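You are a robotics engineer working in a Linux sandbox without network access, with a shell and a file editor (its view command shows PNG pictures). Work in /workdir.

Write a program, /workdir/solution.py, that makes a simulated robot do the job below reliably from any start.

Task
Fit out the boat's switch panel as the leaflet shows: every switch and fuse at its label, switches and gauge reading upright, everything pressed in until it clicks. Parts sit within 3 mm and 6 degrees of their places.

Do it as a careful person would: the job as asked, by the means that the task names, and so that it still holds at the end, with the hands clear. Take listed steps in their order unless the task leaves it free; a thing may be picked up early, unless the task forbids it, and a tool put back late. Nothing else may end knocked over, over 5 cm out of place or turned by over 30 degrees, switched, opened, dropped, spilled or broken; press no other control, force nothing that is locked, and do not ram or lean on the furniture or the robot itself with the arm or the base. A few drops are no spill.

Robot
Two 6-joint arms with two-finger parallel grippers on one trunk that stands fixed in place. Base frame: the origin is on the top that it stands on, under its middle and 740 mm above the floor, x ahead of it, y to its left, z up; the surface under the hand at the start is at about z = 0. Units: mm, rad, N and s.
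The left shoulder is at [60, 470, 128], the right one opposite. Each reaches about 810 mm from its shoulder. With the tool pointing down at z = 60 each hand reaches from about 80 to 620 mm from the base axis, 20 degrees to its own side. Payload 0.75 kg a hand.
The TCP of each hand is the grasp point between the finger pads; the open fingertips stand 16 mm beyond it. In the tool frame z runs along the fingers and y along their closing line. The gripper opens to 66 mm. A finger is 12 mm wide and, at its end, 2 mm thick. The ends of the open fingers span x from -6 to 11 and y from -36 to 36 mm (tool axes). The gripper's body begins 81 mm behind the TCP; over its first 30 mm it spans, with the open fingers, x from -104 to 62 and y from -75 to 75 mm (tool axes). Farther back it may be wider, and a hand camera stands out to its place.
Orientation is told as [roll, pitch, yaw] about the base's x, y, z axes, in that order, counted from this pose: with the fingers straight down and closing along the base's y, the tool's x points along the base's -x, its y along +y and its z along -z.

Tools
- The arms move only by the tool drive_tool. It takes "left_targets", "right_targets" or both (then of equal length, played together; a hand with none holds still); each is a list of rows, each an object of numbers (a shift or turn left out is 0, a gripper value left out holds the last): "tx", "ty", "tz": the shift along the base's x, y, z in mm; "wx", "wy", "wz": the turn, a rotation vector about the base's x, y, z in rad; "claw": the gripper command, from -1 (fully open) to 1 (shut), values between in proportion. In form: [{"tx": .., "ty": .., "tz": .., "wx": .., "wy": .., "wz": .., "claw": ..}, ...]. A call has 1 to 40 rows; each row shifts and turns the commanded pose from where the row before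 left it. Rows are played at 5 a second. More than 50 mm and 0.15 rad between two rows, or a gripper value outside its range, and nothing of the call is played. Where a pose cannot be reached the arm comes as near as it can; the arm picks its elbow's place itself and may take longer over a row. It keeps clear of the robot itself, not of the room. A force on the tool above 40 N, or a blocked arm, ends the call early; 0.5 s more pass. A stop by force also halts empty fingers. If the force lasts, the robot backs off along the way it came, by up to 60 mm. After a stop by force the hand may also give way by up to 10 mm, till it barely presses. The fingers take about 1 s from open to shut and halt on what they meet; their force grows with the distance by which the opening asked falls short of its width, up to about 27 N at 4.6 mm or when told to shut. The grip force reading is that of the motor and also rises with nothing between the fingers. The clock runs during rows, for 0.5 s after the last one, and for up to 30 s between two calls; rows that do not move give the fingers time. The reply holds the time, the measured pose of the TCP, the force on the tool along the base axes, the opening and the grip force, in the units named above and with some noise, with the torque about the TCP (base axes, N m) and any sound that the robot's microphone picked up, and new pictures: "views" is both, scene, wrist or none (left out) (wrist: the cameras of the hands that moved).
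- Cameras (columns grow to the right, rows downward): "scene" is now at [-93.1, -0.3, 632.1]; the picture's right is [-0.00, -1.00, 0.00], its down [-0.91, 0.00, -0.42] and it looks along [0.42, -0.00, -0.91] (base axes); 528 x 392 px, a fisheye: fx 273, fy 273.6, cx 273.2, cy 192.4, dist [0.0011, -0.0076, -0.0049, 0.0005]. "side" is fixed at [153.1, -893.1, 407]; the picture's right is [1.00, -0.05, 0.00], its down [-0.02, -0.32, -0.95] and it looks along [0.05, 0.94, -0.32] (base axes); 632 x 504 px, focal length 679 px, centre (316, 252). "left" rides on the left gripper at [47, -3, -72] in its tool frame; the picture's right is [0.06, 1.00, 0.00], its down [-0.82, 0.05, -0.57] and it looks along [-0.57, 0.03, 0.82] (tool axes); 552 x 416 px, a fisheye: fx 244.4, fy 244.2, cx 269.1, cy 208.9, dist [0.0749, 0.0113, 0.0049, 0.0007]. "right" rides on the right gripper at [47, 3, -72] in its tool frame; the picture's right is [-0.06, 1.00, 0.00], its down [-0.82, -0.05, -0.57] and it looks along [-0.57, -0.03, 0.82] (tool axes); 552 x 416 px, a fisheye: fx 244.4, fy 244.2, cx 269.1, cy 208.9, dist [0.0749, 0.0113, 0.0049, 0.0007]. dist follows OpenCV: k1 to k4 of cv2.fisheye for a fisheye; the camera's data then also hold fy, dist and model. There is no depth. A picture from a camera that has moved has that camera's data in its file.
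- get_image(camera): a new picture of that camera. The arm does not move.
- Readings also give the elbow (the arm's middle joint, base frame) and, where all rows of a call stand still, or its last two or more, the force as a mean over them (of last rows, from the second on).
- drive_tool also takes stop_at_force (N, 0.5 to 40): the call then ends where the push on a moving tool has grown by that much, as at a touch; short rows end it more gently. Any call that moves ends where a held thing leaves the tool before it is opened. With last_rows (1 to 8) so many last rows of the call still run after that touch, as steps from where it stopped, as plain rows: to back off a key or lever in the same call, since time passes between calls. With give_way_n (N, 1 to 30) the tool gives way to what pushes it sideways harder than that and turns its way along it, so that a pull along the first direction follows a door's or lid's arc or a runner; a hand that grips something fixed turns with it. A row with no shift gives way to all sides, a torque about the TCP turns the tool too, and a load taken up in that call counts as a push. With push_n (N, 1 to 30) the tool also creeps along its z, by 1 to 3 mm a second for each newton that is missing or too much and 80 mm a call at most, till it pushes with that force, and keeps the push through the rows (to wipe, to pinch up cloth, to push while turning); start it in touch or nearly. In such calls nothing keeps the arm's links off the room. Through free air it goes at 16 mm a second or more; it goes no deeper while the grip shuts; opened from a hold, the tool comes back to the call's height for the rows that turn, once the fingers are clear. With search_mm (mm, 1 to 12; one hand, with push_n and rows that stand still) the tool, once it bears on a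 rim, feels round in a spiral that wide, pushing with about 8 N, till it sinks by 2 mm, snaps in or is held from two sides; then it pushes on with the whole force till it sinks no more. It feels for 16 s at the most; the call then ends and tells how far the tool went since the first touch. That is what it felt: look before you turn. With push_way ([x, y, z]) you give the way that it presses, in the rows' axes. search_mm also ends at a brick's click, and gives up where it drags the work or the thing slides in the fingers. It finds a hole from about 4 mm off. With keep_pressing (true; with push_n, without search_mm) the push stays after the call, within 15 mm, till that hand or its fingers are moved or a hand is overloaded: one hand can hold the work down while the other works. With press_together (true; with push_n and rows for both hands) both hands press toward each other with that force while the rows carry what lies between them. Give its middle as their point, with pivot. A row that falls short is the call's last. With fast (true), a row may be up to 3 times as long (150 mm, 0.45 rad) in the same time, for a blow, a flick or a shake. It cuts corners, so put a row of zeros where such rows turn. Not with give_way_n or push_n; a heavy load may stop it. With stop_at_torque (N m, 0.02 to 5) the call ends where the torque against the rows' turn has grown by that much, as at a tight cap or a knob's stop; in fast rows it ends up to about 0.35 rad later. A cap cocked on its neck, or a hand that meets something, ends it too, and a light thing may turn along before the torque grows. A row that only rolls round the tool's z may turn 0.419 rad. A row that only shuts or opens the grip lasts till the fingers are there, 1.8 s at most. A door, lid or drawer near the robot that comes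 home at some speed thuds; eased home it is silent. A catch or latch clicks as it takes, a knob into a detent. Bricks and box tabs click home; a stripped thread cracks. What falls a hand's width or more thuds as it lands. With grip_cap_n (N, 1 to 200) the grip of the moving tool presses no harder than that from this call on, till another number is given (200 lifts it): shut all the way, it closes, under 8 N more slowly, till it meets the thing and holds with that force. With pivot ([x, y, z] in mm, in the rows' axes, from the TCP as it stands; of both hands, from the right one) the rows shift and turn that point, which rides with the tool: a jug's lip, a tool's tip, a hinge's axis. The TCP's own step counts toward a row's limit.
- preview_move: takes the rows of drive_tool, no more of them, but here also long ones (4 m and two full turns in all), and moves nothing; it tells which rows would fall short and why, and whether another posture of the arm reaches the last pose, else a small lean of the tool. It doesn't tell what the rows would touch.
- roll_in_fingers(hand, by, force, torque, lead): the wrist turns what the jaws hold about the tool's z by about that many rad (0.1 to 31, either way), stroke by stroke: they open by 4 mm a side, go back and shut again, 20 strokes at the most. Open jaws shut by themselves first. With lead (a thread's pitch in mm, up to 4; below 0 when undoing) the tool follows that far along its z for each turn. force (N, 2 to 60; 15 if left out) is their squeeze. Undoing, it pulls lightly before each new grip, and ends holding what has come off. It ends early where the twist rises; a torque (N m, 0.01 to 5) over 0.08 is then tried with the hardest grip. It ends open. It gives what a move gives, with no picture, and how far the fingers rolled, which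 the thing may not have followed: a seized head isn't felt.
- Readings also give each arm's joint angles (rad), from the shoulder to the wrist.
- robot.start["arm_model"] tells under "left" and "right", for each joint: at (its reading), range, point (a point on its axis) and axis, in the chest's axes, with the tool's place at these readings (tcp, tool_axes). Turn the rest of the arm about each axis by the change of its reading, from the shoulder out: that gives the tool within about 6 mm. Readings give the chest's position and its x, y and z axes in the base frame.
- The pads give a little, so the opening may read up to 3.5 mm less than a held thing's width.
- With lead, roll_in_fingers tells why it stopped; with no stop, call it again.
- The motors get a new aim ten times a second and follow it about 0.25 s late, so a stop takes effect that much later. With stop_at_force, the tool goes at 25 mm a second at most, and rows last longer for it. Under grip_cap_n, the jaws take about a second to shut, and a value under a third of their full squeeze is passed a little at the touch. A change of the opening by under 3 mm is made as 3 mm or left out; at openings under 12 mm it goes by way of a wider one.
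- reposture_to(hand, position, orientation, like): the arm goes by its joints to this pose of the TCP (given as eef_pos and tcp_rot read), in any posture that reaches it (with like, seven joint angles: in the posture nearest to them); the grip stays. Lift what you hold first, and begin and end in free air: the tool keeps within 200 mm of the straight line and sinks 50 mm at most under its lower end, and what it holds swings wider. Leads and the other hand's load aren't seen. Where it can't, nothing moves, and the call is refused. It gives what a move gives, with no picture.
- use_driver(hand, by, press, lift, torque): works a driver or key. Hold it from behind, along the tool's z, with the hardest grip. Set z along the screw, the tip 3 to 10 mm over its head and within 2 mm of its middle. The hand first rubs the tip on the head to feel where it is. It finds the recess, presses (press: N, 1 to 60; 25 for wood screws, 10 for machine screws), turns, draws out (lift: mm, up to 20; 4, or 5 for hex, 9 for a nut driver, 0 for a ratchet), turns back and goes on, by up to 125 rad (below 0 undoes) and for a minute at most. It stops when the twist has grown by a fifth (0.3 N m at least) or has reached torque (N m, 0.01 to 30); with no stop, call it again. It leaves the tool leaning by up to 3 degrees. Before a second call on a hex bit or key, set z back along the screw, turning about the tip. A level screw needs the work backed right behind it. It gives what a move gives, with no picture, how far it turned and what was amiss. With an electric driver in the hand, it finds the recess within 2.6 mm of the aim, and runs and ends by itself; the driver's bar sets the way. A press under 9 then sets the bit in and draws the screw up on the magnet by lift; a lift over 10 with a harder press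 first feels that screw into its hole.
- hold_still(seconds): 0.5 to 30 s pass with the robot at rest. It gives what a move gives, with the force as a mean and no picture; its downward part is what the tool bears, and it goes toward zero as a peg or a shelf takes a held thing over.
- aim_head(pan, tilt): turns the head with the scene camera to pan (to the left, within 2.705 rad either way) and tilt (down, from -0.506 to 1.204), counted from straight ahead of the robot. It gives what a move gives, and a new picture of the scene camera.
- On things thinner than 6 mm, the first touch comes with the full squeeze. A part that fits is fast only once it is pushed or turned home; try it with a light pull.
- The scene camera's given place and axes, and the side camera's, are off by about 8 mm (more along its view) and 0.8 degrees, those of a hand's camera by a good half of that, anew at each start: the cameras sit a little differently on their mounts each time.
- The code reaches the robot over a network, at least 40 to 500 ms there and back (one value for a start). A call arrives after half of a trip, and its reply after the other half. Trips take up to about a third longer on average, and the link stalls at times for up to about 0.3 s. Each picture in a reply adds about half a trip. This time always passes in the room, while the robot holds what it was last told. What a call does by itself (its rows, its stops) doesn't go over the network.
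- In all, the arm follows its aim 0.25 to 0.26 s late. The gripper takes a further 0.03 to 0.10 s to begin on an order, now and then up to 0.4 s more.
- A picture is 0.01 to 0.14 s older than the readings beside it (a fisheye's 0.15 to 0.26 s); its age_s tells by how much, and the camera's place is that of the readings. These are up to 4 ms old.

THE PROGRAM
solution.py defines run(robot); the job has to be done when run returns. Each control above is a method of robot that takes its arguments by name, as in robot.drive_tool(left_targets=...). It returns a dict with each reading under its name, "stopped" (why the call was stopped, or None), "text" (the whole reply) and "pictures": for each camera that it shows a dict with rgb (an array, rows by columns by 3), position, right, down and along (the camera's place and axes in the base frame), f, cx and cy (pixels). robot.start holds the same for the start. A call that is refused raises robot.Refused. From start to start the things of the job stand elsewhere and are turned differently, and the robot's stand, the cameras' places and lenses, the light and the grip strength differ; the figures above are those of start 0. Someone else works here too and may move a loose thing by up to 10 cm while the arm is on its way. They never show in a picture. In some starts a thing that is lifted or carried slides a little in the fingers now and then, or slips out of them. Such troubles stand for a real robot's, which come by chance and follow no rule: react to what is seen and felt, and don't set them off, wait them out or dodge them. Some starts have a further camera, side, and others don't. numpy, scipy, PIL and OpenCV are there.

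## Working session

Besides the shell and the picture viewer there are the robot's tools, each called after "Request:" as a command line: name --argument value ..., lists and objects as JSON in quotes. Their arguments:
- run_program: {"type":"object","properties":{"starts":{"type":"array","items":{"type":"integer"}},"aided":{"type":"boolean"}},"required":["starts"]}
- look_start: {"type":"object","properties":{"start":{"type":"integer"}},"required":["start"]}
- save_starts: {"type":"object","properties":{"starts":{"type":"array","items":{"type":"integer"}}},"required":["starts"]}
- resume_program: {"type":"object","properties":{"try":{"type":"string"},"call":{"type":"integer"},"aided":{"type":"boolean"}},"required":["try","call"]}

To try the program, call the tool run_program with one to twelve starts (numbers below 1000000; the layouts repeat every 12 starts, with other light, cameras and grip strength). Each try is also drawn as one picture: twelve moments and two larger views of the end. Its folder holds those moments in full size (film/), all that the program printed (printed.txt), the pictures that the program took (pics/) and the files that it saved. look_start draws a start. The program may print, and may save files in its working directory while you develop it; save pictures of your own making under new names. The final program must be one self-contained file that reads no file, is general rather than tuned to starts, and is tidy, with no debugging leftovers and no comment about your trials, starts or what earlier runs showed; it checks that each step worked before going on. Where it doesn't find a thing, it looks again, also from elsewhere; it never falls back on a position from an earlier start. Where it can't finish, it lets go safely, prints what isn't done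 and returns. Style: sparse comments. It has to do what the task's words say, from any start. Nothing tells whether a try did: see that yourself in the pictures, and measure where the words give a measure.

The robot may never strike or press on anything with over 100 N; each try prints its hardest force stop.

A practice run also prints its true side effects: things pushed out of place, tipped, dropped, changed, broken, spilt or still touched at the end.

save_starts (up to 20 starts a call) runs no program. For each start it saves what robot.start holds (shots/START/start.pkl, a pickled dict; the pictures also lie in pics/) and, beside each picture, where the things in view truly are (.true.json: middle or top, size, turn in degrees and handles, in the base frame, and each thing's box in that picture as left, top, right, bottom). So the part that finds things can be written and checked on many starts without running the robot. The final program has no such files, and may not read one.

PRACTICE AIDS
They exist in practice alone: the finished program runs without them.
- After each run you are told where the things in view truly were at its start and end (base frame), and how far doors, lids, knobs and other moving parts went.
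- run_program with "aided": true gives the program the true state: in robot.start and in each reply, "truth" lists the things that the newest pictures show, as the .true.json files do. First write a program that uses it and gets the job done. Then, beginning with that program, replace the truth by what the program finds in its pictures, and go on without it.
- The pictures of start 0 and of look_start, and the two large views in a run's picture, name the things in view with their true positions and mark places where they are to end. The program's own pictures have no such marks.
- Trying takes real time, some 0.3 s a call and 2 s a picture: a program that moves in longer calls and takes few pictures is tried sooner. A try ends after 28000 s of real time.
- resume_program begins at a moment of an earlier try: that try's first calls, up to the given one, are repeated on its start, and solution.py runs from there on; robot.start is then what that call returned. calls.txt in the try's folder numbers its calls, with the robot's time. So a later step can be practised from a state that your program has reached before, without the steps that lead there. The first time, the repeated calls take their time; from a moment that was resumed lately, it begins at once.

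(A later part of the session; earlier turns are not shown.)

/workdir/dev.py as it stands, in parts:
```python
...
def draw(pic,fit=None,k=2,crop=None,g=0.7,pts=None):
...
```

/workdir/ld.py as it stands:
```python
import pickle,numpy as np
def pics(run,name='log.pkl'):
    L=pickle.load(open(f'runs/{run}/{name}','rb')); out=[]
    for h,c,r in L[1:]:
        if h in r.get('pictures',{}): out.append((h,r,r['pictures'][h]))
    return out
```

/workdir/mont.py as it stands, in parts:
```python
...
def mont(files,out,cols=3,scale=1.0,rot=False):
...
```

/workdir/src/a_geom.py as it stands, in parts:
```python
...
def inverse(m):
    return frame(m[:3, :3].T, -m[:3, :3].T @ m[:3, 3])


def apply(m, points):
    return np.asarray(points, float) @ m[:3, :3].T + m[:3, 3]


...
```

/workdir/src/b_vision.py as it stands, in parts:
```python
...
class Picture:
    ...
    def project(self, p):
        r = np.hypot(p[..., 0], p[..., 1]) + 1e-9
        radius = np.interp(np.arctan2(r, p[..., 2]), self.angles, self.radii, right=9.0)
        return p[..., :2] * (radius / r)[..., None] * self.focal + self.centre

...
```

```bash
cd /workdir && cat src/c_models.py src/d_kin.py src/e_arm.py
```

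```text
# ---------------------------------------------------------------- the things, measured in mm

TABLE = (160, 152, 132)
BLACK = (38, 38, 39)
DARK = (46, 46, 46)
STEEL = (178, 176, 170)
PLATE_Z = 48.0
COLUMNS = -113.0 + 42.0 * np.arange(5)
COLOURS = {"red": (160, 48, 45), "white": (200, 203, 200), "blue": (45, 90, 165), "green": (35, 115, 60),
           "yellow": (180, 155, 25), "orange": (185, 115, 35), "purple": (100, 58, 145)}
LABELS = {"orange": (166, 111, 37), "purple": (98, 64, 133), "red": (158, 51, 49), "yellow": (171, 148, 33),
          "blue": (59, 112, 178)}


def panel_model():
    """Origin in the middle of the plate's face, x along its writing."""
    solids, holes = [], [disc(29.2, -3, 0, (62, 64, 66), (107, y)) for y in (29, -29)]
    for x, colour in zip(COLUMNS, LABELS.values()):
        holes.append(box(22, 38.2, -4, 1, BLACK, (x, 10), weight=0))
        solids.append(box(29.1, 49.1, 0, 1.45, (44, 44, 45), (x, 10), side=(35, 35, 35),
                          holes=[box(22, 38.2, -3.1, 1.45, (40, 40, 40), (x, 10))]))
        solids.append(box(27.1, 13.1, 0, 10.1, (43, 43, 43), (x, -32), side=(32, 32, 32),
                          holes=[box(20.4, 6.6, 7, 10.1, (32, 32, 32), (x, -32)),
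                                 box(16.3, 2.6, 1, 7, (8, 8, 8), (x, -32))]))
        solids.append(box(30.05, 13.15, -0.02, 0.02, colour, (x, -49.5), corner=2))
    solids.append(box(292, 119.6, -3, 0, (73, 77, 82), side=(85, 88, 92), holes=holes))
    solids += [box(15, 120, 6 - PLATE_Z, -3, (140, 112, 78), (x, 0), side=(110, 85, 55), weight=0) for x in (-141, 141)]
    solids.append(box(290, 112, -PLATE_Z, 6.1 - PLATE_Z, (72, 60, 43), weight=0))
    solids.append(box(320, 128, -PLATE_Z, 6 - PLATE_Z, (124, 106, 77), side=(130, 108, 75), weight=0))
    return solids


def finger_model(opening):
    solids = []
    for side in (1, -1):
        def put(points):
            return (np.array(points, float) + (0, opening / 2, 0)) * (1, side, 1)

        ring = circle(20, 0, (17, -52), 10)[:, [0, 2, 1]]
        solids += [Solid(put([[9.05, -0.18, 16], [-1.55, -0.18, 16], [-1.55, -0.08, 16], [9.05, -0.08, 16]]),
                         put([[22, 7.24, -56], [-27.7, 7.24, -56], [-27.7, 35.6, -56], [22, 35.6, -56]]), BLACK),
                   Solid(put(ring + (0, 6.5, 0)), put(ring + (0, 32, 0)), BLACK, weight=0),
                   Solid(put(oblong(46, 22, -56, (-3, 18))), put(oblong(46, 22, -95, (-3, 18))), BLACK, weight=0)]
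    return solids


def switch_model(colour):
    def cap(inset, z):
        return oblong(22 - 2 * inset, 39 - 2 * inset, z, corner=2.4 - inset)

    return [box(20, 35.7, 0, 22.2, DARK), box(23.9, 43.9, 22.2, 24, DARK, corner=1),
            Solid(cap(0, 24.6), cap(0, 33.1), colour), Solid(cap(0, 33.1), cap(2, 35.1), colour),
            box(11.6, 4.4, 35.08, 35.12, (70, 70, 70), (0, 12.5), weight=0.4)]


def fuse_model(colour):
    return [box(18.65, 4.7, 7.1, 18.9, colour)] + [box(5.2, 0.8, 0, 7.1, STEEL, (x, 0), weight=0.4) for x in (-4.7, 4.7)]


def gauge_model():
    return [disc(28.1, 0, 22.4, DARK), disc(35.5, 22.4, 32.4, STEEL, weight=0.15), disc(34.5, 32.4, 33.4, (228, 228, 230))]


def outlet_model():
    return [disc(28.3, 0, 29.6, (50, 50, 50)), disc(35.9, 29.6, 38.2, (62, 62, 64), holes=[disc(21.8, 10, 38.2, (22, 22, 22))])]


def cap_model(colour):
    return [disc(19.3, 0, 7.8, colour), disc(29.9, 7.8, 10, colour), disc(13.3, 10, 22.2, colour)]


PANEL = panel_model()


def top_view(solids, half, step):
    x, y = np.meshgrid(np.arange(-half[0], half[0] + 1e-6, step / 2), np.arange(-half[1], half[1] + 1e-6, step / 2))
    above = shift(z=5000) @ turn(x=PI)
    rays = unit(apply(inverse(above), np.c_[x.ravel(), y.ravel(), 0 * x.ravel()]))
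    colours = render([(solids, inverse(above))], rays, np.array([0, 0, -1.0]), TABLE)[1]
    return cv2.GaussianBlur(colours.reshape(*x.shape, 3).astype(np.float32), (0, 0), 1.2)[::2, ::2]


def plan_view(picture, camera, plane, half, step, hidden=()):
    """The picture as it falls on the xy plane of a frame, and where that is valid."""
    x, y = np.meshgrid(np.arange(-half[0], half[0] + 1e-6, step), np.arange(-half[1], half[1] + 1e-6, step))
    points = apply(inverse(camera) @ plane, np.stack([x, y, 0 * x], -1))
    pixels = picture.project(points)
    valid = picture.shows(pixels)
    if hidden:
        valid[valid] = render(hidden, unit(points[valid]), np.zeros(3), TABLE)[2] < 0
    return picture.sample(pixels), valid


def match_from_above(picture, camera, solids, half, around, reach, yaws, step, hidden=()):
    """Score and pose of the best match of a model's top view within reach of a pose."""
    def features(image):
        grey = image.mean(2, keepdims=True)
        return np.concatenate([grey, 2.5 * (image - grey)], 2).astype(np.float32)

    template, best = features(top_view(solids, half, step)), (-1.0, around)
    reach = step * np.ceil(reach / step)
    for yaw in yaws:
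        plane = around @ turn(z=yaw)
        view, valid = plan_view(picture, camera, plane, np.add(half, reach), step, hidden)
        if valid.sum() < 50:
            continue
        view[~valid] = np.median(view[valid], 0)
        _, score, _, at = cv2.minMaxLoc(cv2.matchTemplate(features(view), template, cv2.TM_CCOEFF_NORMED))
        if score > best[0]:
            best = score, plane @ shift(at[0] * step - reach, at[1] * step - reach)
    return best


def find_panel(picture):
    args = picture, picture.pose, PANEL, (156, 66)
    score, pose = match_from_above(*args, shift(200, 0, PLATE_Z), 330, np.radians(np.arange(0, 360, 5)), 3.0)
    score, pose = match_from_above(*args, pose, 12, np.radians(np.arange(-4, 4.1, 1)), 1.5)
    return score, pose


# ---------------------------------------------------------------- an arm's geometry

DOWN = turn(y=PI)


class Links:
    """Joints: waist, shoulder, elbow, forearm roll, wrist pitch, wrist roll; all turn right-handed."""

    def __init__(self, start, hand):
        model = start["arm_model"][hand]
        points = np.array(model["point"]) + start["chest position"]
        self.shoulder = points[1]
        upper = points[3] - points[1]
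        self.upper, self.fore = np.linalg.norm(upper), np.linalg.norm(points[5] - points[3])
        self.hand = np.linalg.norm(np.add(model["tcp"], start["chest position"]) - points[5])
        out = np.cross(model["axis"][1], (0, 0, 1))
        self.crank = np.arctan2(upper @ out, upper[2]) - model["at"][1]
        self.limits = np.delete(np.array(model["range"]), 2, 0)

    def frames(self, q):
        waist = frame(None, self.shoulder) @ turn(z=q[0])
        shoulder = waist @ turn(y=q[1])
        elbow = shoulder @ shift(self.upper * np.sin(self.crank), 0, self.upper * np.cos(self.crank)) @ turn(y=q[2])
        forearm = elbow @ shift(z=self.fore) @ turn(z=q[3])
        wrist = forearm @ turn(y=q[4])
        return waist, shoulder, elbow, forearm, wrist, wrist @ turn(z=q[5]) @ shift(z=self.hand)

    def tool(self, q):
        return self.frames(q)[-1]

    def jacobian(self, q, at):
        """Per joint, the motion in base axes of a point that rides with the tool."""
        frames = self.frames(q)
        axes = np.array([f[:3, k] for f, k in zip(frames, (2, 1, 1, 2, 1, 2))])
        return np.vstack([np.cross(axes, [at - f[:3, 3] for f in frames]).T, axes.T])

    def joints(self, tool):
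        """The posture for a tool pose; where that is too far off, the arm stretched toward it."""
        x, y, z = tool[:3, 3] - self.hand * tool[:3, 2] - self.shoulder
        span = np.sqrt(x * x + y * y + z * z)
        bend = np.arccos(np.clip((span ** 2 - self.upper ** 2 - self.fore ** 2) / (2 * self.upper * self.fore), -1, 1))
        lean = np.arctan2(np.hypot(x, y), z) - np.arctan2(self.fore * np.sin(bend), self.upper + self.fore * np.cos(bend))
        waist = np.arctan2(y, x)
        rest = (turn(z=waist) @ turn(y=lean + bend))[:3, :3].T @ tool[:3, :3]
        return np.array([waist, lean - self.crank, bend + self.crank, np.arctan2(rest[1, 2], rest[0, 2]),
                         np.arccos(np.clip(rest[2, 2], -1, 1)), np.arctan2(rest[2, 1], -rest[2, 0])])

    def slack(self, tool):
        """How far, in rad, a pose lies from the joints' ends and from the stretched arm or wrist."""
        q = self.joints(tool)
        return min((q - self.limits[:, 0]).min(), (self.limits[:, 1] - q).min(), q[2] - self.crank - 0.3, q[4] - 0.15)


# ---------------------------------------------------------------- moving an arm

MOUNTS = {"left": pose_of([48.5, -3.4, -71.5, -0.4885, -0.4617, 1.4589]),
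          "right": pose_of([48.7, 3.0, -72.3, -0.4666, -0.4979, 1.5727])}


class Arm:
    """Poses are where the tool truly is: the joints' readings plus their calibrated offsets."""

    def __init__(self, robot, hand):
        self.robot, self.hand = robot, hand
        self.links = Links(robot.start, hand)
        self.offsets, self.mount = np.zeros(6), MOUNTS[hand]
        self.note(robot.start)
        self.aim = self.reading
        try:  # makes the commanded pose a known one
            self.note(robot.reposture_to(hand=hand, position=robot.start[hand + "_eef_pos"],
                                         orientation=robot.start[hand + "_tcp_rot"]))
        except robot.Refused:
            pass
        self.lags = np.array([[-2, -25, -14, -2, -2, -2], [2, -2, 0, 2, 5, 2]]) * 1e-3  # moving down, up

    def note(self, reply):
        rot = Rotation.from_euler("xyz", reply[self.hand + "_tcp_rot"]).as_matrix()
        self.reading = frame(rot, reply[self.hand + "_eef_pos"]) @ DOWN
        self.angles = self.links.joints(self.reading)
        self.opening = reply[self.hand + "_grip_width"]
        self.force = np.array(reply.get(self.hand + "_mean force", reply[self.hand + "_ft_force"]))
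        self.reply = reply

    @property
    def pose(self):
        return self.links.tool(self.angles + self.offsets)

    @property
    def camera(self):
        return self.pose @ self.mount

    def fingers(self):
        return finger_model(self.opening), inverse(self.mount)

    def drive(self, aims=(), opening=None, rest=1, look=False, **options):
        """Plays commanded poses as rows. Returns the picture if one is asked for."""
        rows = []
        for aim in aims:
            move = np.r_[aim[:3, 3] - self.aim[:3, 3], vector_of(aim @ inverse(self.aim))[3:]]
            n = 1 + int(max(np.linalg.norm(move[:3]) / 48, np.linalg.norm(move[3:]) / 0.145))
            rows += [dict(zip(("tx", "ty", "tz", "wx", "wy", "wz"), (move / n).tolist()))] * n
            self.aim = aim
        rows += [{}] * rest
        if opening is not None:
            rows = [dict(row, claw=float(np.clip(1 - opening / 33, -1, 1))) for row in rows]
        while rows:
            part, rows = rows[:40], rows[40:]
            self.note(self.robot.drive_tool(**{self.hand + "_targets": part}, **options,
                                            views="wrist" if look and not rows else "none"))
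            if self.reply["stopped"]:
                self.aim = self.reading
                break
        if look:
            return Picture(self.reply["pictures"][self.hand]) if self.hand in self.reply["pictures"] else self.look()

    def look(self):
        return self.drive(look=True)

    def follow(self, poses, **options):
        """Moves through true poses, each joint led by the lag that friction gives it."""
        last, lag, aims = self.angles, self.links.joints(self.aim) - self.angles, []
        for pose in poses:
            q = self.links.joints(pose) - self.offsets
            share = np.clip(np.abs(q - last) / 0.002, 0, 1)
            lag = lag + share * (np.where(q > last, self.lags[1], self.lags[0]) - lag)
            aims.append(self.links.tool(q + lag))
            last = q
        return self.drive(aims, **options)

    def line(self, goal, step=25.0, angle=0.1):
        start, n = self.pose, 0
        move = np.r_[goal[:3, 3] - start[:3, 3], vector_of(goal @ inverse(start))[3:]]
        n = 1 + int(max(np.linalg.norm(move[:3]) / step, np.linalg.norm(move[3:]) / angle))
        return [frame((turn(*move[3:] * s) @ start)[:3, :3], start[:3, 3] + move[:3] * s) for s in np.arange(1, n + 1) / n]

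    def miss(self, goal):
        """How far the work beyond the fingertips is from where it would be at a pose, in mm."""
        off = vector_of(self.pose @ inverse(goal))[3:]
        return np.linalg.norm(np.r_[(apply(self.pose, (0, 0, 35)) - apply(goal, (0, 0, 35))) * (1, 1, 0.5), 25 * off])

    def relax(self, **options):
        """Takes the strain out of the joints, so that they do not creep."""
        return self.drive([self.links.tool(self.angles + self.lags.mean(0))], **options)

    def settle(self, goal, within=0.6, tries=8, **options):
        """Closes in on a nearby pose, learning the joints' lags on the way."""
        wanted = self.links.joints(goal) - self.offsets
        for _ in range(tries):
            if self.miss(goal) < within:
                return True
            error = wanted - self.angles
            side, moving = (error > 0).astype(int), np.abs(error) > 0.0006
            joint = np.arange(6)
            lag = np.where(moving, self.lags[side, joint], self.lags.mean(0))
            self.drive([self.links.tool(wanted + lag)], **options)
            if self.reply["stopped"]:
                return False
            left = (wanted - self.angles) * moving
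            self.lags[side, joint] += 0.8 * left
            self.lags[1 - side, joint] += 0.8 * left * (0.5, 0.15, 0.15, 0.5, 0.4, 0.5)
            self.lags = np.clip(np.sort(self.lags, 0), -0.045, 0.045)
        return self.miss(goal) < within


class Calibration:
    """The panel's place, the joints' offsets and the cameras' mounts that best explain the views of the panel."""

    def __init__(self, arms, panel):
        self.arms, self.guess, self.panel, self.views = arms, panel, panel, []
        self.mounts = [arm.mount for arm in arms]
        each = [0.025, 0.008, 0.008, 0.05, 0.04, 0.05, 0.3, 0.2, 0.4, 0.002, 0.0025, 0.001]
        self.prior = np.linalg.inv(spread(12, 12, 0.15, 0.0005, 0.0005, 0.025, *each * len(arms)))
        self.state, self.covariance = np.zeros(len(self.prior)), np.linalg.inv(self.prior)

    def slopes(self, arm, angles):
        """The camera's pose, and how each unknown moves it against the panel."""
        k, into = 6 + 12 * self.arms.index(arm), adjoint(inverse(self.panel))
        tool = arm.links.tool(angles + arm.offsets)
        slopes = np.zeros((6, len(self.state)))
        slopes[:, :6] = -np.eye(6)
        slopes[:, k:k + 6] = into @ arm.links.jacobian(angles + arm.offsets, np.zeros(3))
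        slopes[:, k + 6:k + 12] = into @ adjoint(tool)
        return tool @ arm.mount, slopes

    def doubt(self, arm):
        slopes = self.slopes(arm, arm.angles)[1]
        return slopes @ self.covariance @ slopes.T

    def add(self, arm, fit):
        to_tool = adjoint(inverse(fit.pose) @ inverse(arm.mount))
        noise = 3 * np.linalg.inv(fit.information + 1e-6 * np.eye(6))
        noise += to_tool @ spread(0.2, 0.2, 0.2, 0.001, 0.001, 0.001) @ to_tool.T
        self.views.append((arm, arm.angles, fit.pose, np.linalg.inv(noise)))
        for step in range(3):
            normal, pull = self.prior.copy(), -self.prior @ self.state
            for viewer, angles, seen, weight in self.views:
                camera, slopes = self.slopes(viewer, angles)
                error = vector_of(inverse(self.panel) @ camera @ seen)
                if step:
                    weight = weight / (1 + error @ weight @ error / 25)
                normal += slopes.T @ weight @ slopes
                pull -= slopes.T @ weight @ error
            self.covariance = np.linalg.inv(normal)
            self.state += self.covariance @ pull
            self.panel = self.guess @ pose_of(self.state[:6])
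            for each, mount, own in zip(self.arms, self.mounts, self.state[6:].reshape(-1, 12)):
                each.offsets, each.mount = own[:6].copy(), pose_of(own[6:]) @ mount
```

```bash
cd /workdir && cat exlib.py ex8.py dev.py mont.py zoom.py
```

```text
import pickle
np.set_printoptions(precision=2,suppress=True,linewidth=200)
DEG=np.array([1,1,1,57.3,57.3,57.3])
def fitmount(pic,h,w):
    g=inverse(MOUNTS[h]); A=adjoint(MOUNTS[h]); cov=A@spread(3.5,3.5,6,.006,.006,.006)@A.T
    return max((Fit(pic,finger_model(w),g,cov,up=-g[:3,2],reaches=(20,10,5,3),start=shift(*d)@g) for d in [(0,0,0),(6,0,0),(-6,0,0),(0,6,0),(0,-6,0)]),key=lambda f:f.support)
def jpath(a,T):
    q0,q1=a.links.joints(a.pose),a.links.joints(T); n=int(max(np.linalg.norm(T[:3,3]-a.pose[:3,3])/28,np.abs(q1-q0).max()/0.09))+2; out=[]
    for s in np.linspace(0,1,n+1)[1:]:
        N=a.links.tool(q0+(q1-q0)*s); N[2,3]=max(N[2,3],a.pose[2,3]*(1-s)+s*T[2,3]); out.append(N)
    return out
def go(a,T,**kw):
    p=a.follow(jpath(a,T),rest=2,**kw)
    if a.reply['stopped'] or 'out of reach' in a.reply['text']: print('!!',a.reply['text'][-200:])
    return p
def seepanel(cal,a,pic,others=()):
    o=[a.fingers(),*others]; D=cal.doubt(a); G=cal.panel
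    if np.sqrt(np.trace(D[:3,:3]))>3: sc,G=match_from_above(pic,a.camera,PANEL,(156,66),G,40,np.radians(np.arange(-9,9.1,1.5)),2.0,o); f=Fit(pic,PANEL,inverse(a.camera)@G,spread(8,8,8,.05,.05,.03),o,reaches=(14,8,4,3))
    else: f=Fit(pic,PANEL,inverse(a.camera)@G,4*D+spread(.5,.5,.5,.003,.003,.003),o,reaches=(6,3))
    e=vector_of(inverse(cal.panel)@a.camera@f.pose)*DEG
    if f.quality>0.62 and f.support>80: cal.add(a,f)
    print('panel q %.2f sup %d'%(f.quality,f.support),e,'sd',np.sqrt(np.diag(D))*DEG); return f
def setup(robot,hands=HANDS):
    arms=[Arm(robot,h) for h in HANDS]
    for a,s in zip(arms,(1,-1)):
        a.home=flat(250,s*430,-s*0.3,200)@DOWN; pic=go(a,a.home,look=True); a.mount=inverse(fitmount(pic,a.hand,a.opening).pose)
    r=robot.aim_head(pan=0,tilt=1.2); sc,P=find_panel(Picture(r['pictures']['scene'])); cal=Calibration(arms,P); cal.truth={t['name']:t for t in r.get('truth',[])}
    for a,s in zip(arms,(1,-1)):
        if a.hand not in hands: continue
        for dx,dy,z,yaw,rx,ry in ((0,190,140,-1.57,0,-.3),(-50,110,115,-.4,.15,-.2),(30,80,115,-2.4,-.15,0),(-20,20,120,0,0,.1),(0,90,110,-1.5,0,.1)):
            T=flat(P[0,3]+dx,P[1,3]+s*dy,s*yaw,z)@turn(x=rx,y=ry)@DOWN
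            seepanel(cal,a,go(a,T,look=True))
        print(a.offsets*57.3); go(a,a.home)
    return arms,cal
def sound(a): 
    t=a.reply['text']; return t[t.index('head pan'):].split('\n',1)[-1].replace('\n',' | ') if t.count('\n',t.index('head pan')) else ''
def run(robot):
    arms,cal=setup(robot); L,Rr=arms; log=[]; placed=[]
    J=[(L,c+' rocker switch',switch_model(COLOURS[c]),26.5,54,0,t,(x,10,-20.7),22.2,0) for c,x,t in zip(('red','white','blue','green','yellow'),COLUMNS,(0,0,0,.3,.35))][::2]
    J+=[(Rr,c+' fuse',fuse_model(COLOURS[c]),12,16,1,t,(x,-32,0),7,0) for c,x,t in zip(LABELS,COLUMNS,(.38,.3,0,0,0))][::2]
    J+=[(Rr,'volt gauge',gauge_model(),25.5,48,1,-.2,(107,29,-22.4),22.4,.1),(Rr,'power outlet',outlet_model(),32,48,1,0,(107,-29,-29.6),29.6,.1),(Rr,'rubber dust cap',cap_model(COLOURS['red']),13,28,1,0,(107,-29,0.8),7.8,.1)]
    try:
      for a,name,S,tip,op,flip,phi,at,depth,lean in J:
        print('==',name); t=cal.truth[name]; X=flat(*t['centre'][:2],np.radians(t['yaw'] if 'cap' not in name else -90),t['foot_top_z'][0])
        if 'gauge' in name: X=X@turn(z=0.9)
        def look(tag):
            pic=a.relax(look=True); log.append((name,tag,a.pose,a.mount,a.opening,a.reply['pictures'][a.hand])); return pic
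        def grasp(X): return X@turn(z=PI*flip)@shift(z=tip+5.3*abs(np.sin(phi))+3*np.cos(phi))@turn(y=-phi)@DOWN@shift(-3.3,0,-13)
        G=grasp(X); go(a,shift(z=170-G[2,3])@G,opening=op); a.follow(a.line(shift(z=22)@G,12)); a.settle(shift(z=20)@G,1.0); pic=look('pre')
        f=Fit(pic,S,inverse(a.camera)@X,spread(2,2,.7,.005,.005,.03),[a.fingers()],ground=TABLE if 'fuse' not in name else (165,135,100)); d=vector_of(inverse(X)@a.camera@f.pose); print('pre q %.2f'%f.quality,d*DEG); X=a.camera@f.pose
        G=grasp(X); a.follow(a.line(shift(z=1)@G,5)); a.settle(G,0.6); a.relax(opening=0,rest=6); hold=inverse(a.pose)@X; print('grip',a.opening,vector_of(inverse(G)@a.pose)*DEG)
        a.follow(a.line(shift(z=35)@a.pose,6)); pic=look('held')
        def inhand(pic,hold,others):
            A=adjoint(inverse(hold)@shift(3,0,13)); g=inverse(a.mount)@hold
            f=Fit(pic,S,g,A@spread(1,.5,.8,.01,.03,.03)@A.T,[a.fingers(),*others],inverse(a.camera)[:3,2],TABLE); print('  hold q %.2f'%f.quality,vector_of(inverse(g)@f.pose)*DEG,'sd',np.sqrt(np.diag(f.covariance))*DEG); return a.mount@f.pose
        hold=inhand(pic,hold,[]); a.follow(a.line(shift(z=150-a.pose[2,3])@a.pose))
        def tool(z,lean=0,side=0):
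            seat=cal.panel@shift(*at)@turn(z=0.9 if 'gauge' in name else 0); return seat@shift(0,-side,depth+z)@turn(x=-lean)@inverse(hold)
        go(a,tool(45)); a.follow(a.line(tool(9,lean,lean*6),8)); a.settle(tool(8,lean,lean*6),1.0); pic=look('above'); held=(S,inverse(a.mount)@hold); O=[(s,inverse(a.camera)@cal.panel@p) for s,p in placed]
        seepanel(cal,a,pic,[held]+O); hold=inhand(pic,hold,[(PANEL,inverse(a.camera)@cal.panel)]+O)
        def state(tag): print('  ',tag,vector_of(inverse(cal.panel@shift(*at)@turn(z=0.9 if 'gauge' in name else 0))@a.pose@hold)*DEG,a.force,a.opening,sound(a))
        z0=1.5+14*lean; a.follow(a.line(tool(z0+1,lean,lean*6),3)); ok=a.settle(tool(z0,lean,lean*6),0.45,14); state('hover %s'%ok)
        a.follow([tool(z,lean,lean*6*np.clip((z+1.5)/2,0,1)) for z in np.arange(z0,-4.1,-1.0)]); state('in')
        if (inverse(cal.panel@shift(*at))@a.pose@hold)[2,3]>depth-2: print('   BLOCKED')
        else:
          a.follow([tool(-4-s*(depth-7),lean*max(0,1-2*s)) for s in np.linspace(0.1,1,8)]); state('deep')
          for z in np.arange(-depth+1,-depth-14,-1.5):
            a.follow([tool(z)],rest=2); state('z%.1f'%(z+depth))
            if 'heard' in a.reply['text'] or a.force[2]>30 or a.reply['stopped']: break
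        a.relax(); a.drive(opening=a.opening+10,rest=4); a.follow(a.line(a.pose@shift(z=-25),6)); look('out'); placed.append((S,shift(*at)))
        print('  ',[(t['centre'],t['yaw'],t['tilt'],t['foot_top_z']) for t in a.reply['truth'] if t['name']==name],apply(cal.panel,at)); a.follow(a.line(shift(z=150-a.pose[2,3])@a.pose))
        if 'yellow r' in name: go(a,a.home)
    finally: pickle.dump((log,cal.panel),open('log.pkl','wb'))
import glob,pickle,sys,json
import numpy as np
np.set_printoptions(precision=2,suppress=True,linewidth=200)
for f in sorted(glob.glob('/workdir/src/[a-y]_*.py')): exec(compile(open(f).read(),f,'exec'))
from mont import mont
from ld import pics
def draw(pic,fit=None,k=2,crop=None,g=0.7,pts=None):
    im=(255*(pic.rgb[...,::-1]/255.)**g).astype(np.uint8); im=cv2.resize(im,None,fx=k,fy=k,interpolation=cv2.INTER_CUBIC)
    for f in (fit if isinstance(fit,list) else [fit]):
        if f is None or not hasattr(f,'edges'): continue
        px=pic.project(apply(f.pose,f.edges.points))
        for p,w,w0 in zip(px,f.weight,f.edges.weight):
            cv2.circle(im,tuple(np.round(((p+.5)*k-.5)*16).astype(int)),20,(0,255,0) if w>0.3*w0 else (0,0,255),-1,cv2.LINE_AA,4)
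    if pts is not None:
        for p in pts: cv2.circle(im,tuple(np.round(((p+.5)*k-.5)*16).astype(int)),20,(255,255,0),-1,cv2.LINE_AA,4)
    if crop is not None:
        (x,y),w=np.round(np.array(crop[:2])*k).astype(int),int(crop[2]*k)
        x=np.clip(x,0,im.shape[1]); y=np.clip(y,0,im.shape[0])
        im=cv2.copyMakeBorder(im,w,w,w,w,0)[y:y+2*w,x:x+2*w]
    return im[::-1,::-1].copy()
def synth(pic,scene,up,ground=(165,160,140)):
    px=np.stack(np.meshgrid(np.arange(pic.size[0]),np.arange(pic.size[1])),-1)
    return np.clip(render(scene,pic.rays(px).reshape(-1,3),up,ground)[1],0,255).reshape(*px.shape[:2],3).astype(np.uint8)
def sample_ids(build,D,fit):
    """how each edge point moves with the dimensions: returns dict name -> (n,3) derivative"""
    def bodies(S): return [b for s in S for b in (s,*s.holes)]
    B=bodies(build(D)); P=fit.edges.points
    A=np.vstack([b.corners[b.edges[:,0]] for b in B]); Bb=np.vstack([b.corners[b.edges[:,1]] for b in B])
    ok=np.concatenate([np.full(len(b.edges),b.weight>0) for b in B])
    d=Bb-A; t=np.clip(np.einsum('nec,ec->ne',P[:,None]-A,d)/(np.sum(d*d,1)+1e-12),0,1)
    dist=np.linalg.norm(P[:,None]-A-t[...,None]*d,axis=2)+(~ok)*9; e=dist.argmin(1); t=t[np.arange(len(P)),e]
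    return e,t
def edge_table(S):
    B=[b for s in S for b in (s,*s.holes)]
    return np.vstack([b.corners[b.edges[:,0]] for b in B]),np.vstack([b.corners[b.edges[:,1]] for b in B])
def bundle(build,D,free,views,iters=4,sig=3.0,verbose=True,reaches=(4,3)):
    """views: list of dict(pic,pose,cov,guess,others,up); updates D and poses"""
    for it in range(iters):
        S=build(D); A0,B0=edge_table(S); dT={}
        for n in free:
            A1,B1=edge_table(build({**D,n:D[n]+0.02})); dT[n]=((A1-A0)/0.02,(B1-B0)/0.02)
        H=np.eye(len(free))/sig**2; g=np.zeros(len(free)); Q=[]; R=[]
        for v in views:
            f=Fit(v['pic'],S,v.get('guess',v['pose']),v['cov'],v.get('others',()),v.get('up'),reaches=reaches,start=v['pose'],**({'ground':v['ground']} if 'ground' in v else {})); v['pose']=f.pose; v['fit']=f; Q.append(f.quality)
            if not hasattr(f,'edges'): continue
            E=f.edges; e,t=sample_ids(build,D,f); base=E.offsets(f.pose)
            Jp=np.array([(E.offsets(f.pose@pose_of(d))-base)/d.sum() for d in np.diag([0.05]*3+[0.001]*3)]).T
            Jd=[]
            for n in free:
                dp=dT[n][0][e]*(1-t[:,None])+dT[n][1][e]*t[:,None]
                Jd.append((np.sum((E.picture.project(apply(f.pose,E.points+0.02*dp))-E.pixels)*E.across,1)-base)/0.02)
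            Jd=np.array(Jd).T; err,good=E.match(f.pose,1.0); w=E.weight*good/(1+(err/1.2)**2)**2/0.64
            pr=np.linalg.inv(v['cov']); Hpp=(Jp.T*w)@Jp+pr; Hpd=(Jp.T*w)@Jd; gp=(Jp.T*w)@err+pr@vector_of(inverse(f.pose)@v.get('guess',v['pose']))
            H+=(Jd.T*w)@Jd-Hpd.T@np.linalg.solve(Hpp,Hpd); g+=(Jd.T*w)@err-Hpd.T@np.linalg.solve(Hpp,gp)
            R.append(np.sqrt(np.sum(w*err**2)/(w.sum()+1e-9)))
        dx=np.linalg.solve(H,g)
        for n,x in zip(free,dx): D[n]+=x
        if verbose: print(it,'q',np.round(np.mean(Q),3),'rms',np.round(np.mean(R),3),'step',np.abs(dx).max().round(2))
    sd=np.sqrt(np.diag(np.linalg.inv(H)))
    if verbose: print(' '.join(f'{n}={D[n]:.2f}({s:.2f})' for n,s in zip(free,sd)))
    return D
def colours(views,S):
    """median real colour for each rendered colour"""
    from collections import defaultdict
    A=defaultdict(list)
    for v in views:
        pic=v['pic']; px=np.stack(np.meshgrid(np.arange(pic.size[0]),np.arange(pic.size[1])),-1)
        d,c,o=render([(S,v['pose']),*v.get('others',())],pic.rays(px).reshape(-1,3),v['pose'][:3,2] if v.get('up') is None else v['up'],(0,0,0))
        key=(np.round(c/3).astype(int)@[1,256,65536]*(o==0)).reshape(px.shape[:2]).astype(np.float32)
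        ok=(cv2.erode(key,np.ones((3,3)))==cv2.dilate(key,np.ones((3,3))))&(key>0)&pic.shows(px,10)
        for k in np.unique(key[ok]): A[int(k)].append(pic.rgb[ok&(key==k)])
    for k,x in sorted(A.items(),key=lambda a:-sum(map(len,a[1])))[:24]:
        x=np.vstack(x); print([k%256*3,k//256%256*3,k//65536*3],len(x),np.median(x,0),end=' | ')
    print()
def read(r,h): return frame(Rotation.from_euler('xyz',r[h+'_tcp_rot']).as_matrix(),r[h+'_eef_pos'])@DOWN
NOM=MOUNTS
def fitmount(pic,h,w):
    g=inverse(NOM[h]); A=adjoint(NOM[h]); cov=A@spread(3.5,3.5,6,.006,.006,.006)@A.T
    return max((Fit(pic,finger_model(w),g,cov,up=-g[:3,2],reaches=(20,10,5,3),start=shift(*d)@g) for d in [(0,0,0),(6,0,0),(-6,0,0),(0,6,0),(0,-6,0)]),key=lambda f:f.support)
DEG=np.array([1,1,1,57.3,57.3,57.3])
import sys,cv2,numpy as np,glob
def mont(files,out,cols=3,scale=1.0,rot=False):
    ims=[]
    for f in files:
        im=cv2.imread(f) if isinstance(f,str) else f
        if rot: im=im[::-1,::-1].copy()
        im=cv2.resize(im,None,fx=scale,fy=scale,interpolation=cv2.INTER_CUBIC if scale>1 else cv2.INTER_AREA)
        if isinstance(f,str): cv2.putText(im,f.split('/')[-1][:-4],(3,14),0,0.5,(0,255,255),1)
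        ims.append(im)
    H=max(i.shape[0] for i in ims); W=max(i.shape[1] for i in ims)
    ims=[cv2.copyMakeBorder(i,0,H-i.shape[0],0,W-i.shape[1],0) for i in ims]
    while len(ims)%cols: ims.append(np.zeros_like(ims[0]))
    cv2.imwrite(out,np.vstack([np.hstack(ims[i:i+cols]) for i in range(0,len(ims),cols)]))
if __name__=='__main__':
    mont(sys.argv[5:],sys.argv[1],int(sys.argv[2]),float(sys.argv[3]),sys.argv[4]=='1')
import cv2,numpy as np
def z(rgb,cx,cy,w=50,k=5,g=0.6,rot=True):
    im=rgb[::-1,::-1,::-1] if rot else rgb[...,::-1]
    im=cv2.copyMakeBorder(np.ascontiguousarray(im),w,w,w,w,0)[int(cy):int(cy)+2*w,int(cx):int(cx)+2*w]
    im=(255*(im/255.)**g).astype(np.uint8)
    return cv2.resize(im,None,fx=k,fy=k,interpolation=cv2.INTER_CUBIC)
```

```bash
cd /workdir && cat runs/015_start0/printed.txt | cut -c1-200 | tail -150; ls runs/015_start0; ls runs; cat ld.py
```

```text
panel q 0.85 sup 438 [ 7.51 -2.81  7.43 -1.22 -1.21  1.05] sd [17.21 21.94 11.6   2.79  2.39  3.57]
panel q 0.86 sup 334 [ 0.86 -0.7  -1.58 -0.84  0.33 -0.07] sd [1.05 2.26 2.35 0.64 0.62 0.18]
panel q 0.78 sup 460 [ 0.37 -0.3  -0.13  0.26 -0.04 -0.06] sd [0.66 0.55 0.61 0.17 0.15 0.09]
panel q 0.88 sup 605 [-0.05 -0.95 -0.07 -0.28  0.3   0.03] sd [0.31 0.54 0.32 0.13 0.16 0.07]
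panel q 0.82 sup 652 [-0.   -0.19  0.01  0.12  0.07 -0.06] sd [0.16 0.17 0.18 0.11 0.08 0.05]
[-0.21  0.09  0.2   1.98  0.25 -0.37]
panel q 0.81 sup 382 [ 2.46 12.62  3.36 -2.59  0.89 -6.36] sd [12.85 19.13 11.45  2.76  2.43  3.37]
panel q 0.86 sup 371 [ 0.53 -1.62  0.87 -0.32  0.16  0.12] sd [1.17 1.14 1.38 0.37 0.29 0.15]
panel q 0.81 sup 474 [-0.66 -0.73  0.69  0.08 -0.06 -0.  ] sd [0.66 0.57 0.51 0.15 0.13 0.09]
panel q 0.89 sup 639 [ 0.7  -0.76 -0.53 -0.31 -0.23  0.01] sd [0.3  0.41 0.37 0.16 0.14 0.07]
panel q 0.82 sup 563 [0.14 0.13 0.07 0.09 0.05 0.01] sd [0.19 0.17 0.18 0.11 0.08 0.05]
[ 0.88  0.44 -0.37 -1.62 -0.29 -5.06]
== red rocker switch
pre q 0.70 [-0.7  -0.47  0.84  0.03 -0.09 -0.07]
grip 38.0 [-0.47 -0.42 -0.39  0.01 -0.07  0.28]
  hold q 0.59 [ 0.15 -0.43 -0.63 -0.08 -0.02 -0.18] sd [0.13 0.17 0.24 0.35 0.33 0.31]
panel q 0.79 sup 453 [-0.12 -0.5   0.12  0.03  0.02 -0.12] sd [0.14 0.15 0.15 0.1  0.07 0.05]
  hold q 0.44 [-0.02 -0.02  0.18  0.09  0.36  0.07] sd [0.38 0.24 0.29 0.47 0.8  0.4 ]
   hover True [-0.03  0.1  23.04 -0.13  0.14  0.06] [-3.5 11.5 -2.7] 38.0 
   in [ 0.11 -0.42 18.55  0.15 -0.04 -0.09] [-0.3  2.   2.9] 38.0 
   deep [ 0.19 -0.26  3.64  0.01 -0.05 -0.05] [ 1.7 -3.7  5.5] 38.0 
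   z1.0 [-0.01 -0.38  2.14  0.   -0.05 -0.06] [ 1.32 -4.17  6.17] 38.0 
   z-0.5 [-0.01 -0.28  2.04  0.   -0.05  0.06] [ 1.06 -3.5  10.04] 38.0 
   z-2.0 [ 0.54 -0.01  2.03  0.12 -0.23  0.05] [ 3.17 -7.41 13.34] 38.0 
   z-3.5 [ 0.91  0.13  1.61  0.05 -0.33 -0.07] [ 1.64 -5.57 15.15] 38.0 
   z-5.0 [ 1.02  0.25  1.62  0.22 -0.45 -0.07] [ 0.92 -3.91 17.93] 38.0 
   z-6.5 [ 1.09  0.28  1.5   0.28 -0.68 -0.08] [ 1.11 -3.03 19.8 ] 38.0 
   z-8.0 [ 1.09  0.28  1.4   0.28 -0.68 -0.08] [-0.7  -0.5  21.45] 38.0 
   z-9.5 [ 0.74 -0.01  0.7   0.16 -0.62 -0.08] [-0.43  0.16 21.78] 38.0 heard: snap
   [([225.0, 72.0, 46.0], -90.0, 0, [28.0, 63.0])] [224.4   73.19  27.34]
== blue rocker switch
pre q 0.74 [-1.32 -1.68  0.52 -0.02 -0.01  0.54]
grip 38.0 [ 0.07  0.13 -0.44  0.   -0.23 -0.1 ]
  hold q 0.60 [ 0.7   0.06 -0.34 -0.21 -0.04 -0.  ] sd [0.14 0.17 0.26 0.36 0.35 0.32]
panel q 0.82 sup 416 [ 0.29 -0.28  0.03  0.23 -0.05  0.01] sd [0.15 0.23 0.16 0.1  0.06 0.04]
  hold q 0.41 [-0.08 -0.    0.06  0.08  0.8   0.22] sd [0.23 0.25 0.3  0.49 0.48 0.42]
   hover True [-0.17  0.15 23.35  0.02 -0.02  0.22] [ 3.2 -7.5 -4.4] 38.0 
   in [-0.05 -0.17 18.54  0.01 -0.07 -0.15] [ 0.6 -1.9  4.8] 38.0 
   deep [ 0.2  -0.28  2.23 -0.01 -0.19 -0.13] [ 1.2 -4.1  4.5] 38.0 
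   z1.0 [ 0.27 -0.19  1.85  0.11 -0.14 -0.18] [-3.13  8.26  3.22] 38.0 
   z-0.5 [ 0.8  -0.16  1.64  0.16 -0.31 -0.13] [-1.64  4.02  7.51] 38.0 
   z-2.0 [ 0.99 -0.08  1.53  0.17 -0.44  0.15] [ 0.48 -1.5  11.2 ] 38.0 
   z-3.5 [ 0.99 -0.08  1.53  0.17 -0.44  0.15] [-1.6   3.43 11.7 ] 38.0 
   z-5.0 [ 0.99 -0.08  1.43  0.17 -0.44  0.15] [ 0.12 -2.46 15.85] 38.0 
   z-6.5 [ 0.99 -0.08  1.43  0.17 -0.44  0.15] [ 0.87 -3.04 17.71] 38.0 
   z-8.0 [ 0.99 -0.08  1.33  0.17 -0.44  0.15] [ 0.05 -1.17 18.6 ] 38.0 
   z-9.5 [ 0.93 -0.08  1.32  0.17 -0.49  0.15] [ 0.59 -1.45 20.29] 38.0 
   z-11.0 [ 0.93 -0.39  0.32  0.16 -0.49  0.03] [-0.6   0.12 20.  ] 38.0 heard: snap
   [([225.0, -12.0, 46.0], -90.0, 0, [28.0, 63.0])] [225.13 -10.84  27.34]
== yellow rocker switch
pre q 0.48 [-1.83 -0.49  0.52  0.01 -0.14  0.07]
grip 38.0 [-0.04 -0.32  0.29  0.16 -0.08  0.15]
  hold q 0.42 [-0.12 -0.37 -0.04  0.07  1.82  0.09] sd [0.22 0.15 0.3  0.34 0.35 0.46]
panel q 0.87 sup 294 [ 0.28 -0.25 -0.2   0.11 -0.19  0.05] sd [0.18 0.34 0.23 0.1  0.06 0.05]
  hold q 0.44 [ 0.22  0.07 -0.6  -0.06  0.53  0.02] sd [0.26 0.18 0.23 0.39 0.41 0.47]
   hover True [ 0.28 -0.04 23.68 -0.14  0.09 -0.03] [-6.7 16.4 -2. ] 38.0 
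   in [ 1.43  0.49 21.71  0.08 -0.21  0.27] [ 2.3 -5.6  9.3] 38.0 
   BLOCKED
   [([225.0, -96.0, 47.0], -91.0, 0, [29.0, 64.0])] [225.63 -94.89  27.33]
== orange fuse
pre q 0.14 [-0.06  0.61 -0.03 -0.    0.01  0.  ]
grip 3.8 [-0.01 -0.08  0.48 -0.    0.05  0.04]
  hold q 0.42 [-0.24 -0.19  0.14 -0.07 -0.02 -0.03] sd [0.75 0.19 0.61 0.6  1.7  0.95]
panel q 0.77 sup 324 [-0.11 -0.87 -0.17 -0.25 -0.09  0.05] sd [0.21 0.58 0.34 0.11 0.07 0.05]
  hold q 0.47 [ 0.18  0.    0.05 -0.24  0.02 -0.24] sd [0.75 0.19 0.55 0.63 1.62 1.03]
   hover True [ 0.05 -0.31  8.58  0.04 -0.03  0.16] [ 1.3  4.7 -0.7] 3.8 
   in [-1.37 -0.03  7.32  0.29  0.35 -0.02] [-0.3 -1.3  4.9] 3.8 
   BLOCKED
   [([183.0, 75.0, 65.0], -90.0, 10, [54.0, 76.0])] [183.51  72.87  48.06]
== red fuse
pre q 0.22 [-1.11  1.02  0.1  -0.01 -0.01 -0.48]
grip 3.8 [-0.78 -0.37 -0.22 -0.01 -0.15  0.09]
  hold q 0.39 [-0.23  0.08  0.05 -0.02  0.08  0.14] sd [0.56 0.26 0.66 0.56 1.67 1.21]
panel q 0.85 sup 371 [-0.14 -0.11 -0.01 -0.17  0.02  0.11] sd [0.15 0.14 0.19 0.08 0.07 0.04]
  hold q 0.46 [ 0.06  0.01  0.01 -0.06  0.2   0.39] sd [0.5  0.27 0.76 0.55 1.64 1.45]
   hover True [-0.09  0.23  9.02  0.07  0.02  0.1 ] [1.8 6.3 3.1] 3.8 
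   in [-0.31 -0.32  6.    0.03  0.26  0.01] [-0.8 -4.8 11.1] 3.8 
   BLOCKED
   [([183.0, -10.0, 64.0], -91.0, 8, [53.0, 74.0])] [184.1  -11.14  48.05]
== blue fuse
pre q 0.29 [-0.52  1.31  0.11 -0.01  0.01 -0.07]
grip 3.8 [ 0.04  0.12 -0.25 -0.09  0.16 -0.01]
  hold q 0.26 [ 0.04 -0.22 -0.09  0.02 -0.   -0.24] sd [0.64 0.26 0.7  0.56 1.7  1.24]
panel q 0.81 sup 278 [-0.17 -0.15  0.17 -0.07  0.13 -0.1 ] sd [0.13 0.11 0.12 0.07 0.06 0.04]
  hold q 0.57 [ 0.11 -0.15 -0.06 -0.08  0.39  0.2 ] sd [0.48 0.26 0.75 0.55 1.49 1.4 ]
   hover True [ 0.06 -0.26  8.63 -0.12 -0.14 -0.19] [-1.7 -4.3  1.2] 3.8 
   in [ 0.42 -0.36  6.05  0.11 -0.1  -0.05] [ 0.1 -1.  11.1] 3.8 
   BLOCKED
   [([183.0, -94.0, 64.0], -91.0, 12, [52.0, 75.0])] [184.5  -95.17  48.04]
== volt gauge
pre q 0.28 [-0.35  0.71 -0.08 -0.01 -0.01 -0.06]
grip 0.0 [ -0.64  -1.78 -17.39   0.94  -0.72   1.32]
  hold q 0.00 [ 0.02 -0.01 -0.01 -0.   -0.01 -0.  ] sd [1.68 0.66 0.81 0.65 1.71 1.69]
panel q 0.62 sup 71 [0.46 0.28 0.41 0.04 0.1  0.12] sd [0.18 0.18 0.13 0.08 0.07 0.04]
  hold q 0.02 [ 0.3   0.05  0.04  0.01 -0.14  0.04] sd [1.43 0.55 0.79 0.64 1.65 1.68]
   hover False [-1.15  5.86 29.6  -4.91  0.21  0.27] [ 2.   4.  -5.9] 0.0 
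   in [-3.09  8.36 27.1  -4.03  0.33 -0.24] [0.2 1.4 5.3] 0.0 
   BLOCKED
   [([168.0, -355.0, 17.0], -77.0, 0, [0.0, 34.0])] [ 245.8  -146.8    25.62]
== power outlet
pre q 0.79 [-1.13  2.31  0.37  0.03  0.04  0.05]
grip 34.2 [-2.4  12.21 -8.27  1.   -1.07  3.24]
  hold q 0.03 [-0.61  0.04  0.16  0.04  0.29  0.23] sd [0.88 0.54 0.73 0.53 1.26 1.63]
panel q 0.67 sup 322 [-0.11 -0.3   0.43 -0.06  0.07  0.05] sd [0.11 0.13 0.12 0.07 0.05 0.04]
  hold q 0.04 [ 0.27 -0.1  -0.03 -0.03 -0.08 -0.13] sd [0.85 0.52 0.73 0.53 1.28 1.64]
   hover False [-0.77 -0.27 33.15 -5.71  0.12 -2.4 ] [ 0.7  1.2 -0.5] 34.2 
   in [-1.77  0.38 27.73 -5.72  0.13 -2.38] [0.7 1.1 5.5] 34.2 
   BLOCKED
   [([176.0, -145.0, 68.0], -89.0, 0, [48.0, 87.0])] [ 187.67 -147.21   18.44]
== rubber dust cap
pre q 0.77 [-0.58  2.04 -0.57 -0.02 -0.04 -0.08]
grip 12.2 [-0.66 -1.56 -9.12  1.33 -0.34  0.25]
  hold q 0.10 [-0.39  0.09  0.11  0.03  0.12 -0.04] sd [0.48 0.53 0.73 0.57 1.34 1.7 ]
panel q 0.67 sup 154 [-1.3   0.86 -0.82  0.05 -0.19 -0.32] sd [0.1  0.11 0.11 0.07 0.05 0.03]
  hold q 0.10 [-0.05  0.09  0.04  0.03  0.09  0.05] sd [0.49 0.54 0.75 0.57 1.43 1.71]
   hover False [-0.01  1.09 12.31 -5.37  0.08 -2.06] [ 3.1  6.9 -1.9] 12.2 
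   in [-1.96  0.33  7.06 -5.51  0.45 -2.12] [0.7 1.1 5.8] 12.2 
   BLOCKED
   [([186.0, -148.0, 50.0], -106.0, 35, [30.0, 70.0])] [ 187.72 -147.19   48.82]
calls.txt
film
film.png
log.pkl
pics
printed.txt
solution.py
002_start1
003_start0
005_start0
006_start0
007_start0
007_start1
007_start3
007_start6
007_start8
008_start0
009_start0
010_start0
011_start0
012_start0
013_start0
013_start12
014_start0
015_start0
import pickle,numpy as np
def pics(run,name='log.pkl'):
    L=pickle.load(open(f'runs/{run}/{name}','rb')); out=[]
    for h,c,r in L[1:]:
        if h in r.get('pictures',{}): out.append((h,r,r['pictures'][h]))
    return out
```

View /workdir/start0/pics/000_scene.png

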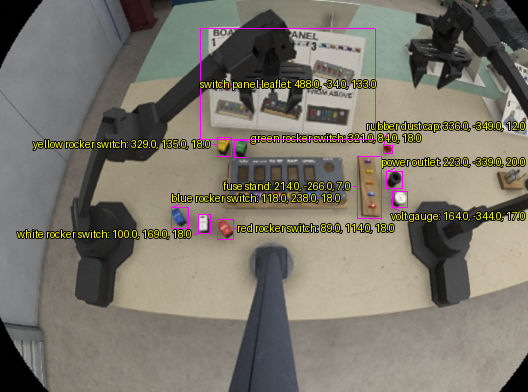

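```bash
cd /workdir && export OMP_NUM_THREADS=1 && cat > t7.py <<'E'
from dev import *
log,P=pickle.load(open('runs/015_start0/log.pkl','rb'))
ims=[]
for name,tag,T,M,w,d in log:
    if 'fuse' in name:
        pic=Picture(d); c=pic.project(apply(inverse(M),(3,0,22)))
        ims.append(draw(pic,None,4,crop=(*c,55)))
mont(ims,'v/a.png',4,0.9)
E
python t7.py
```

```text
(no output)
```

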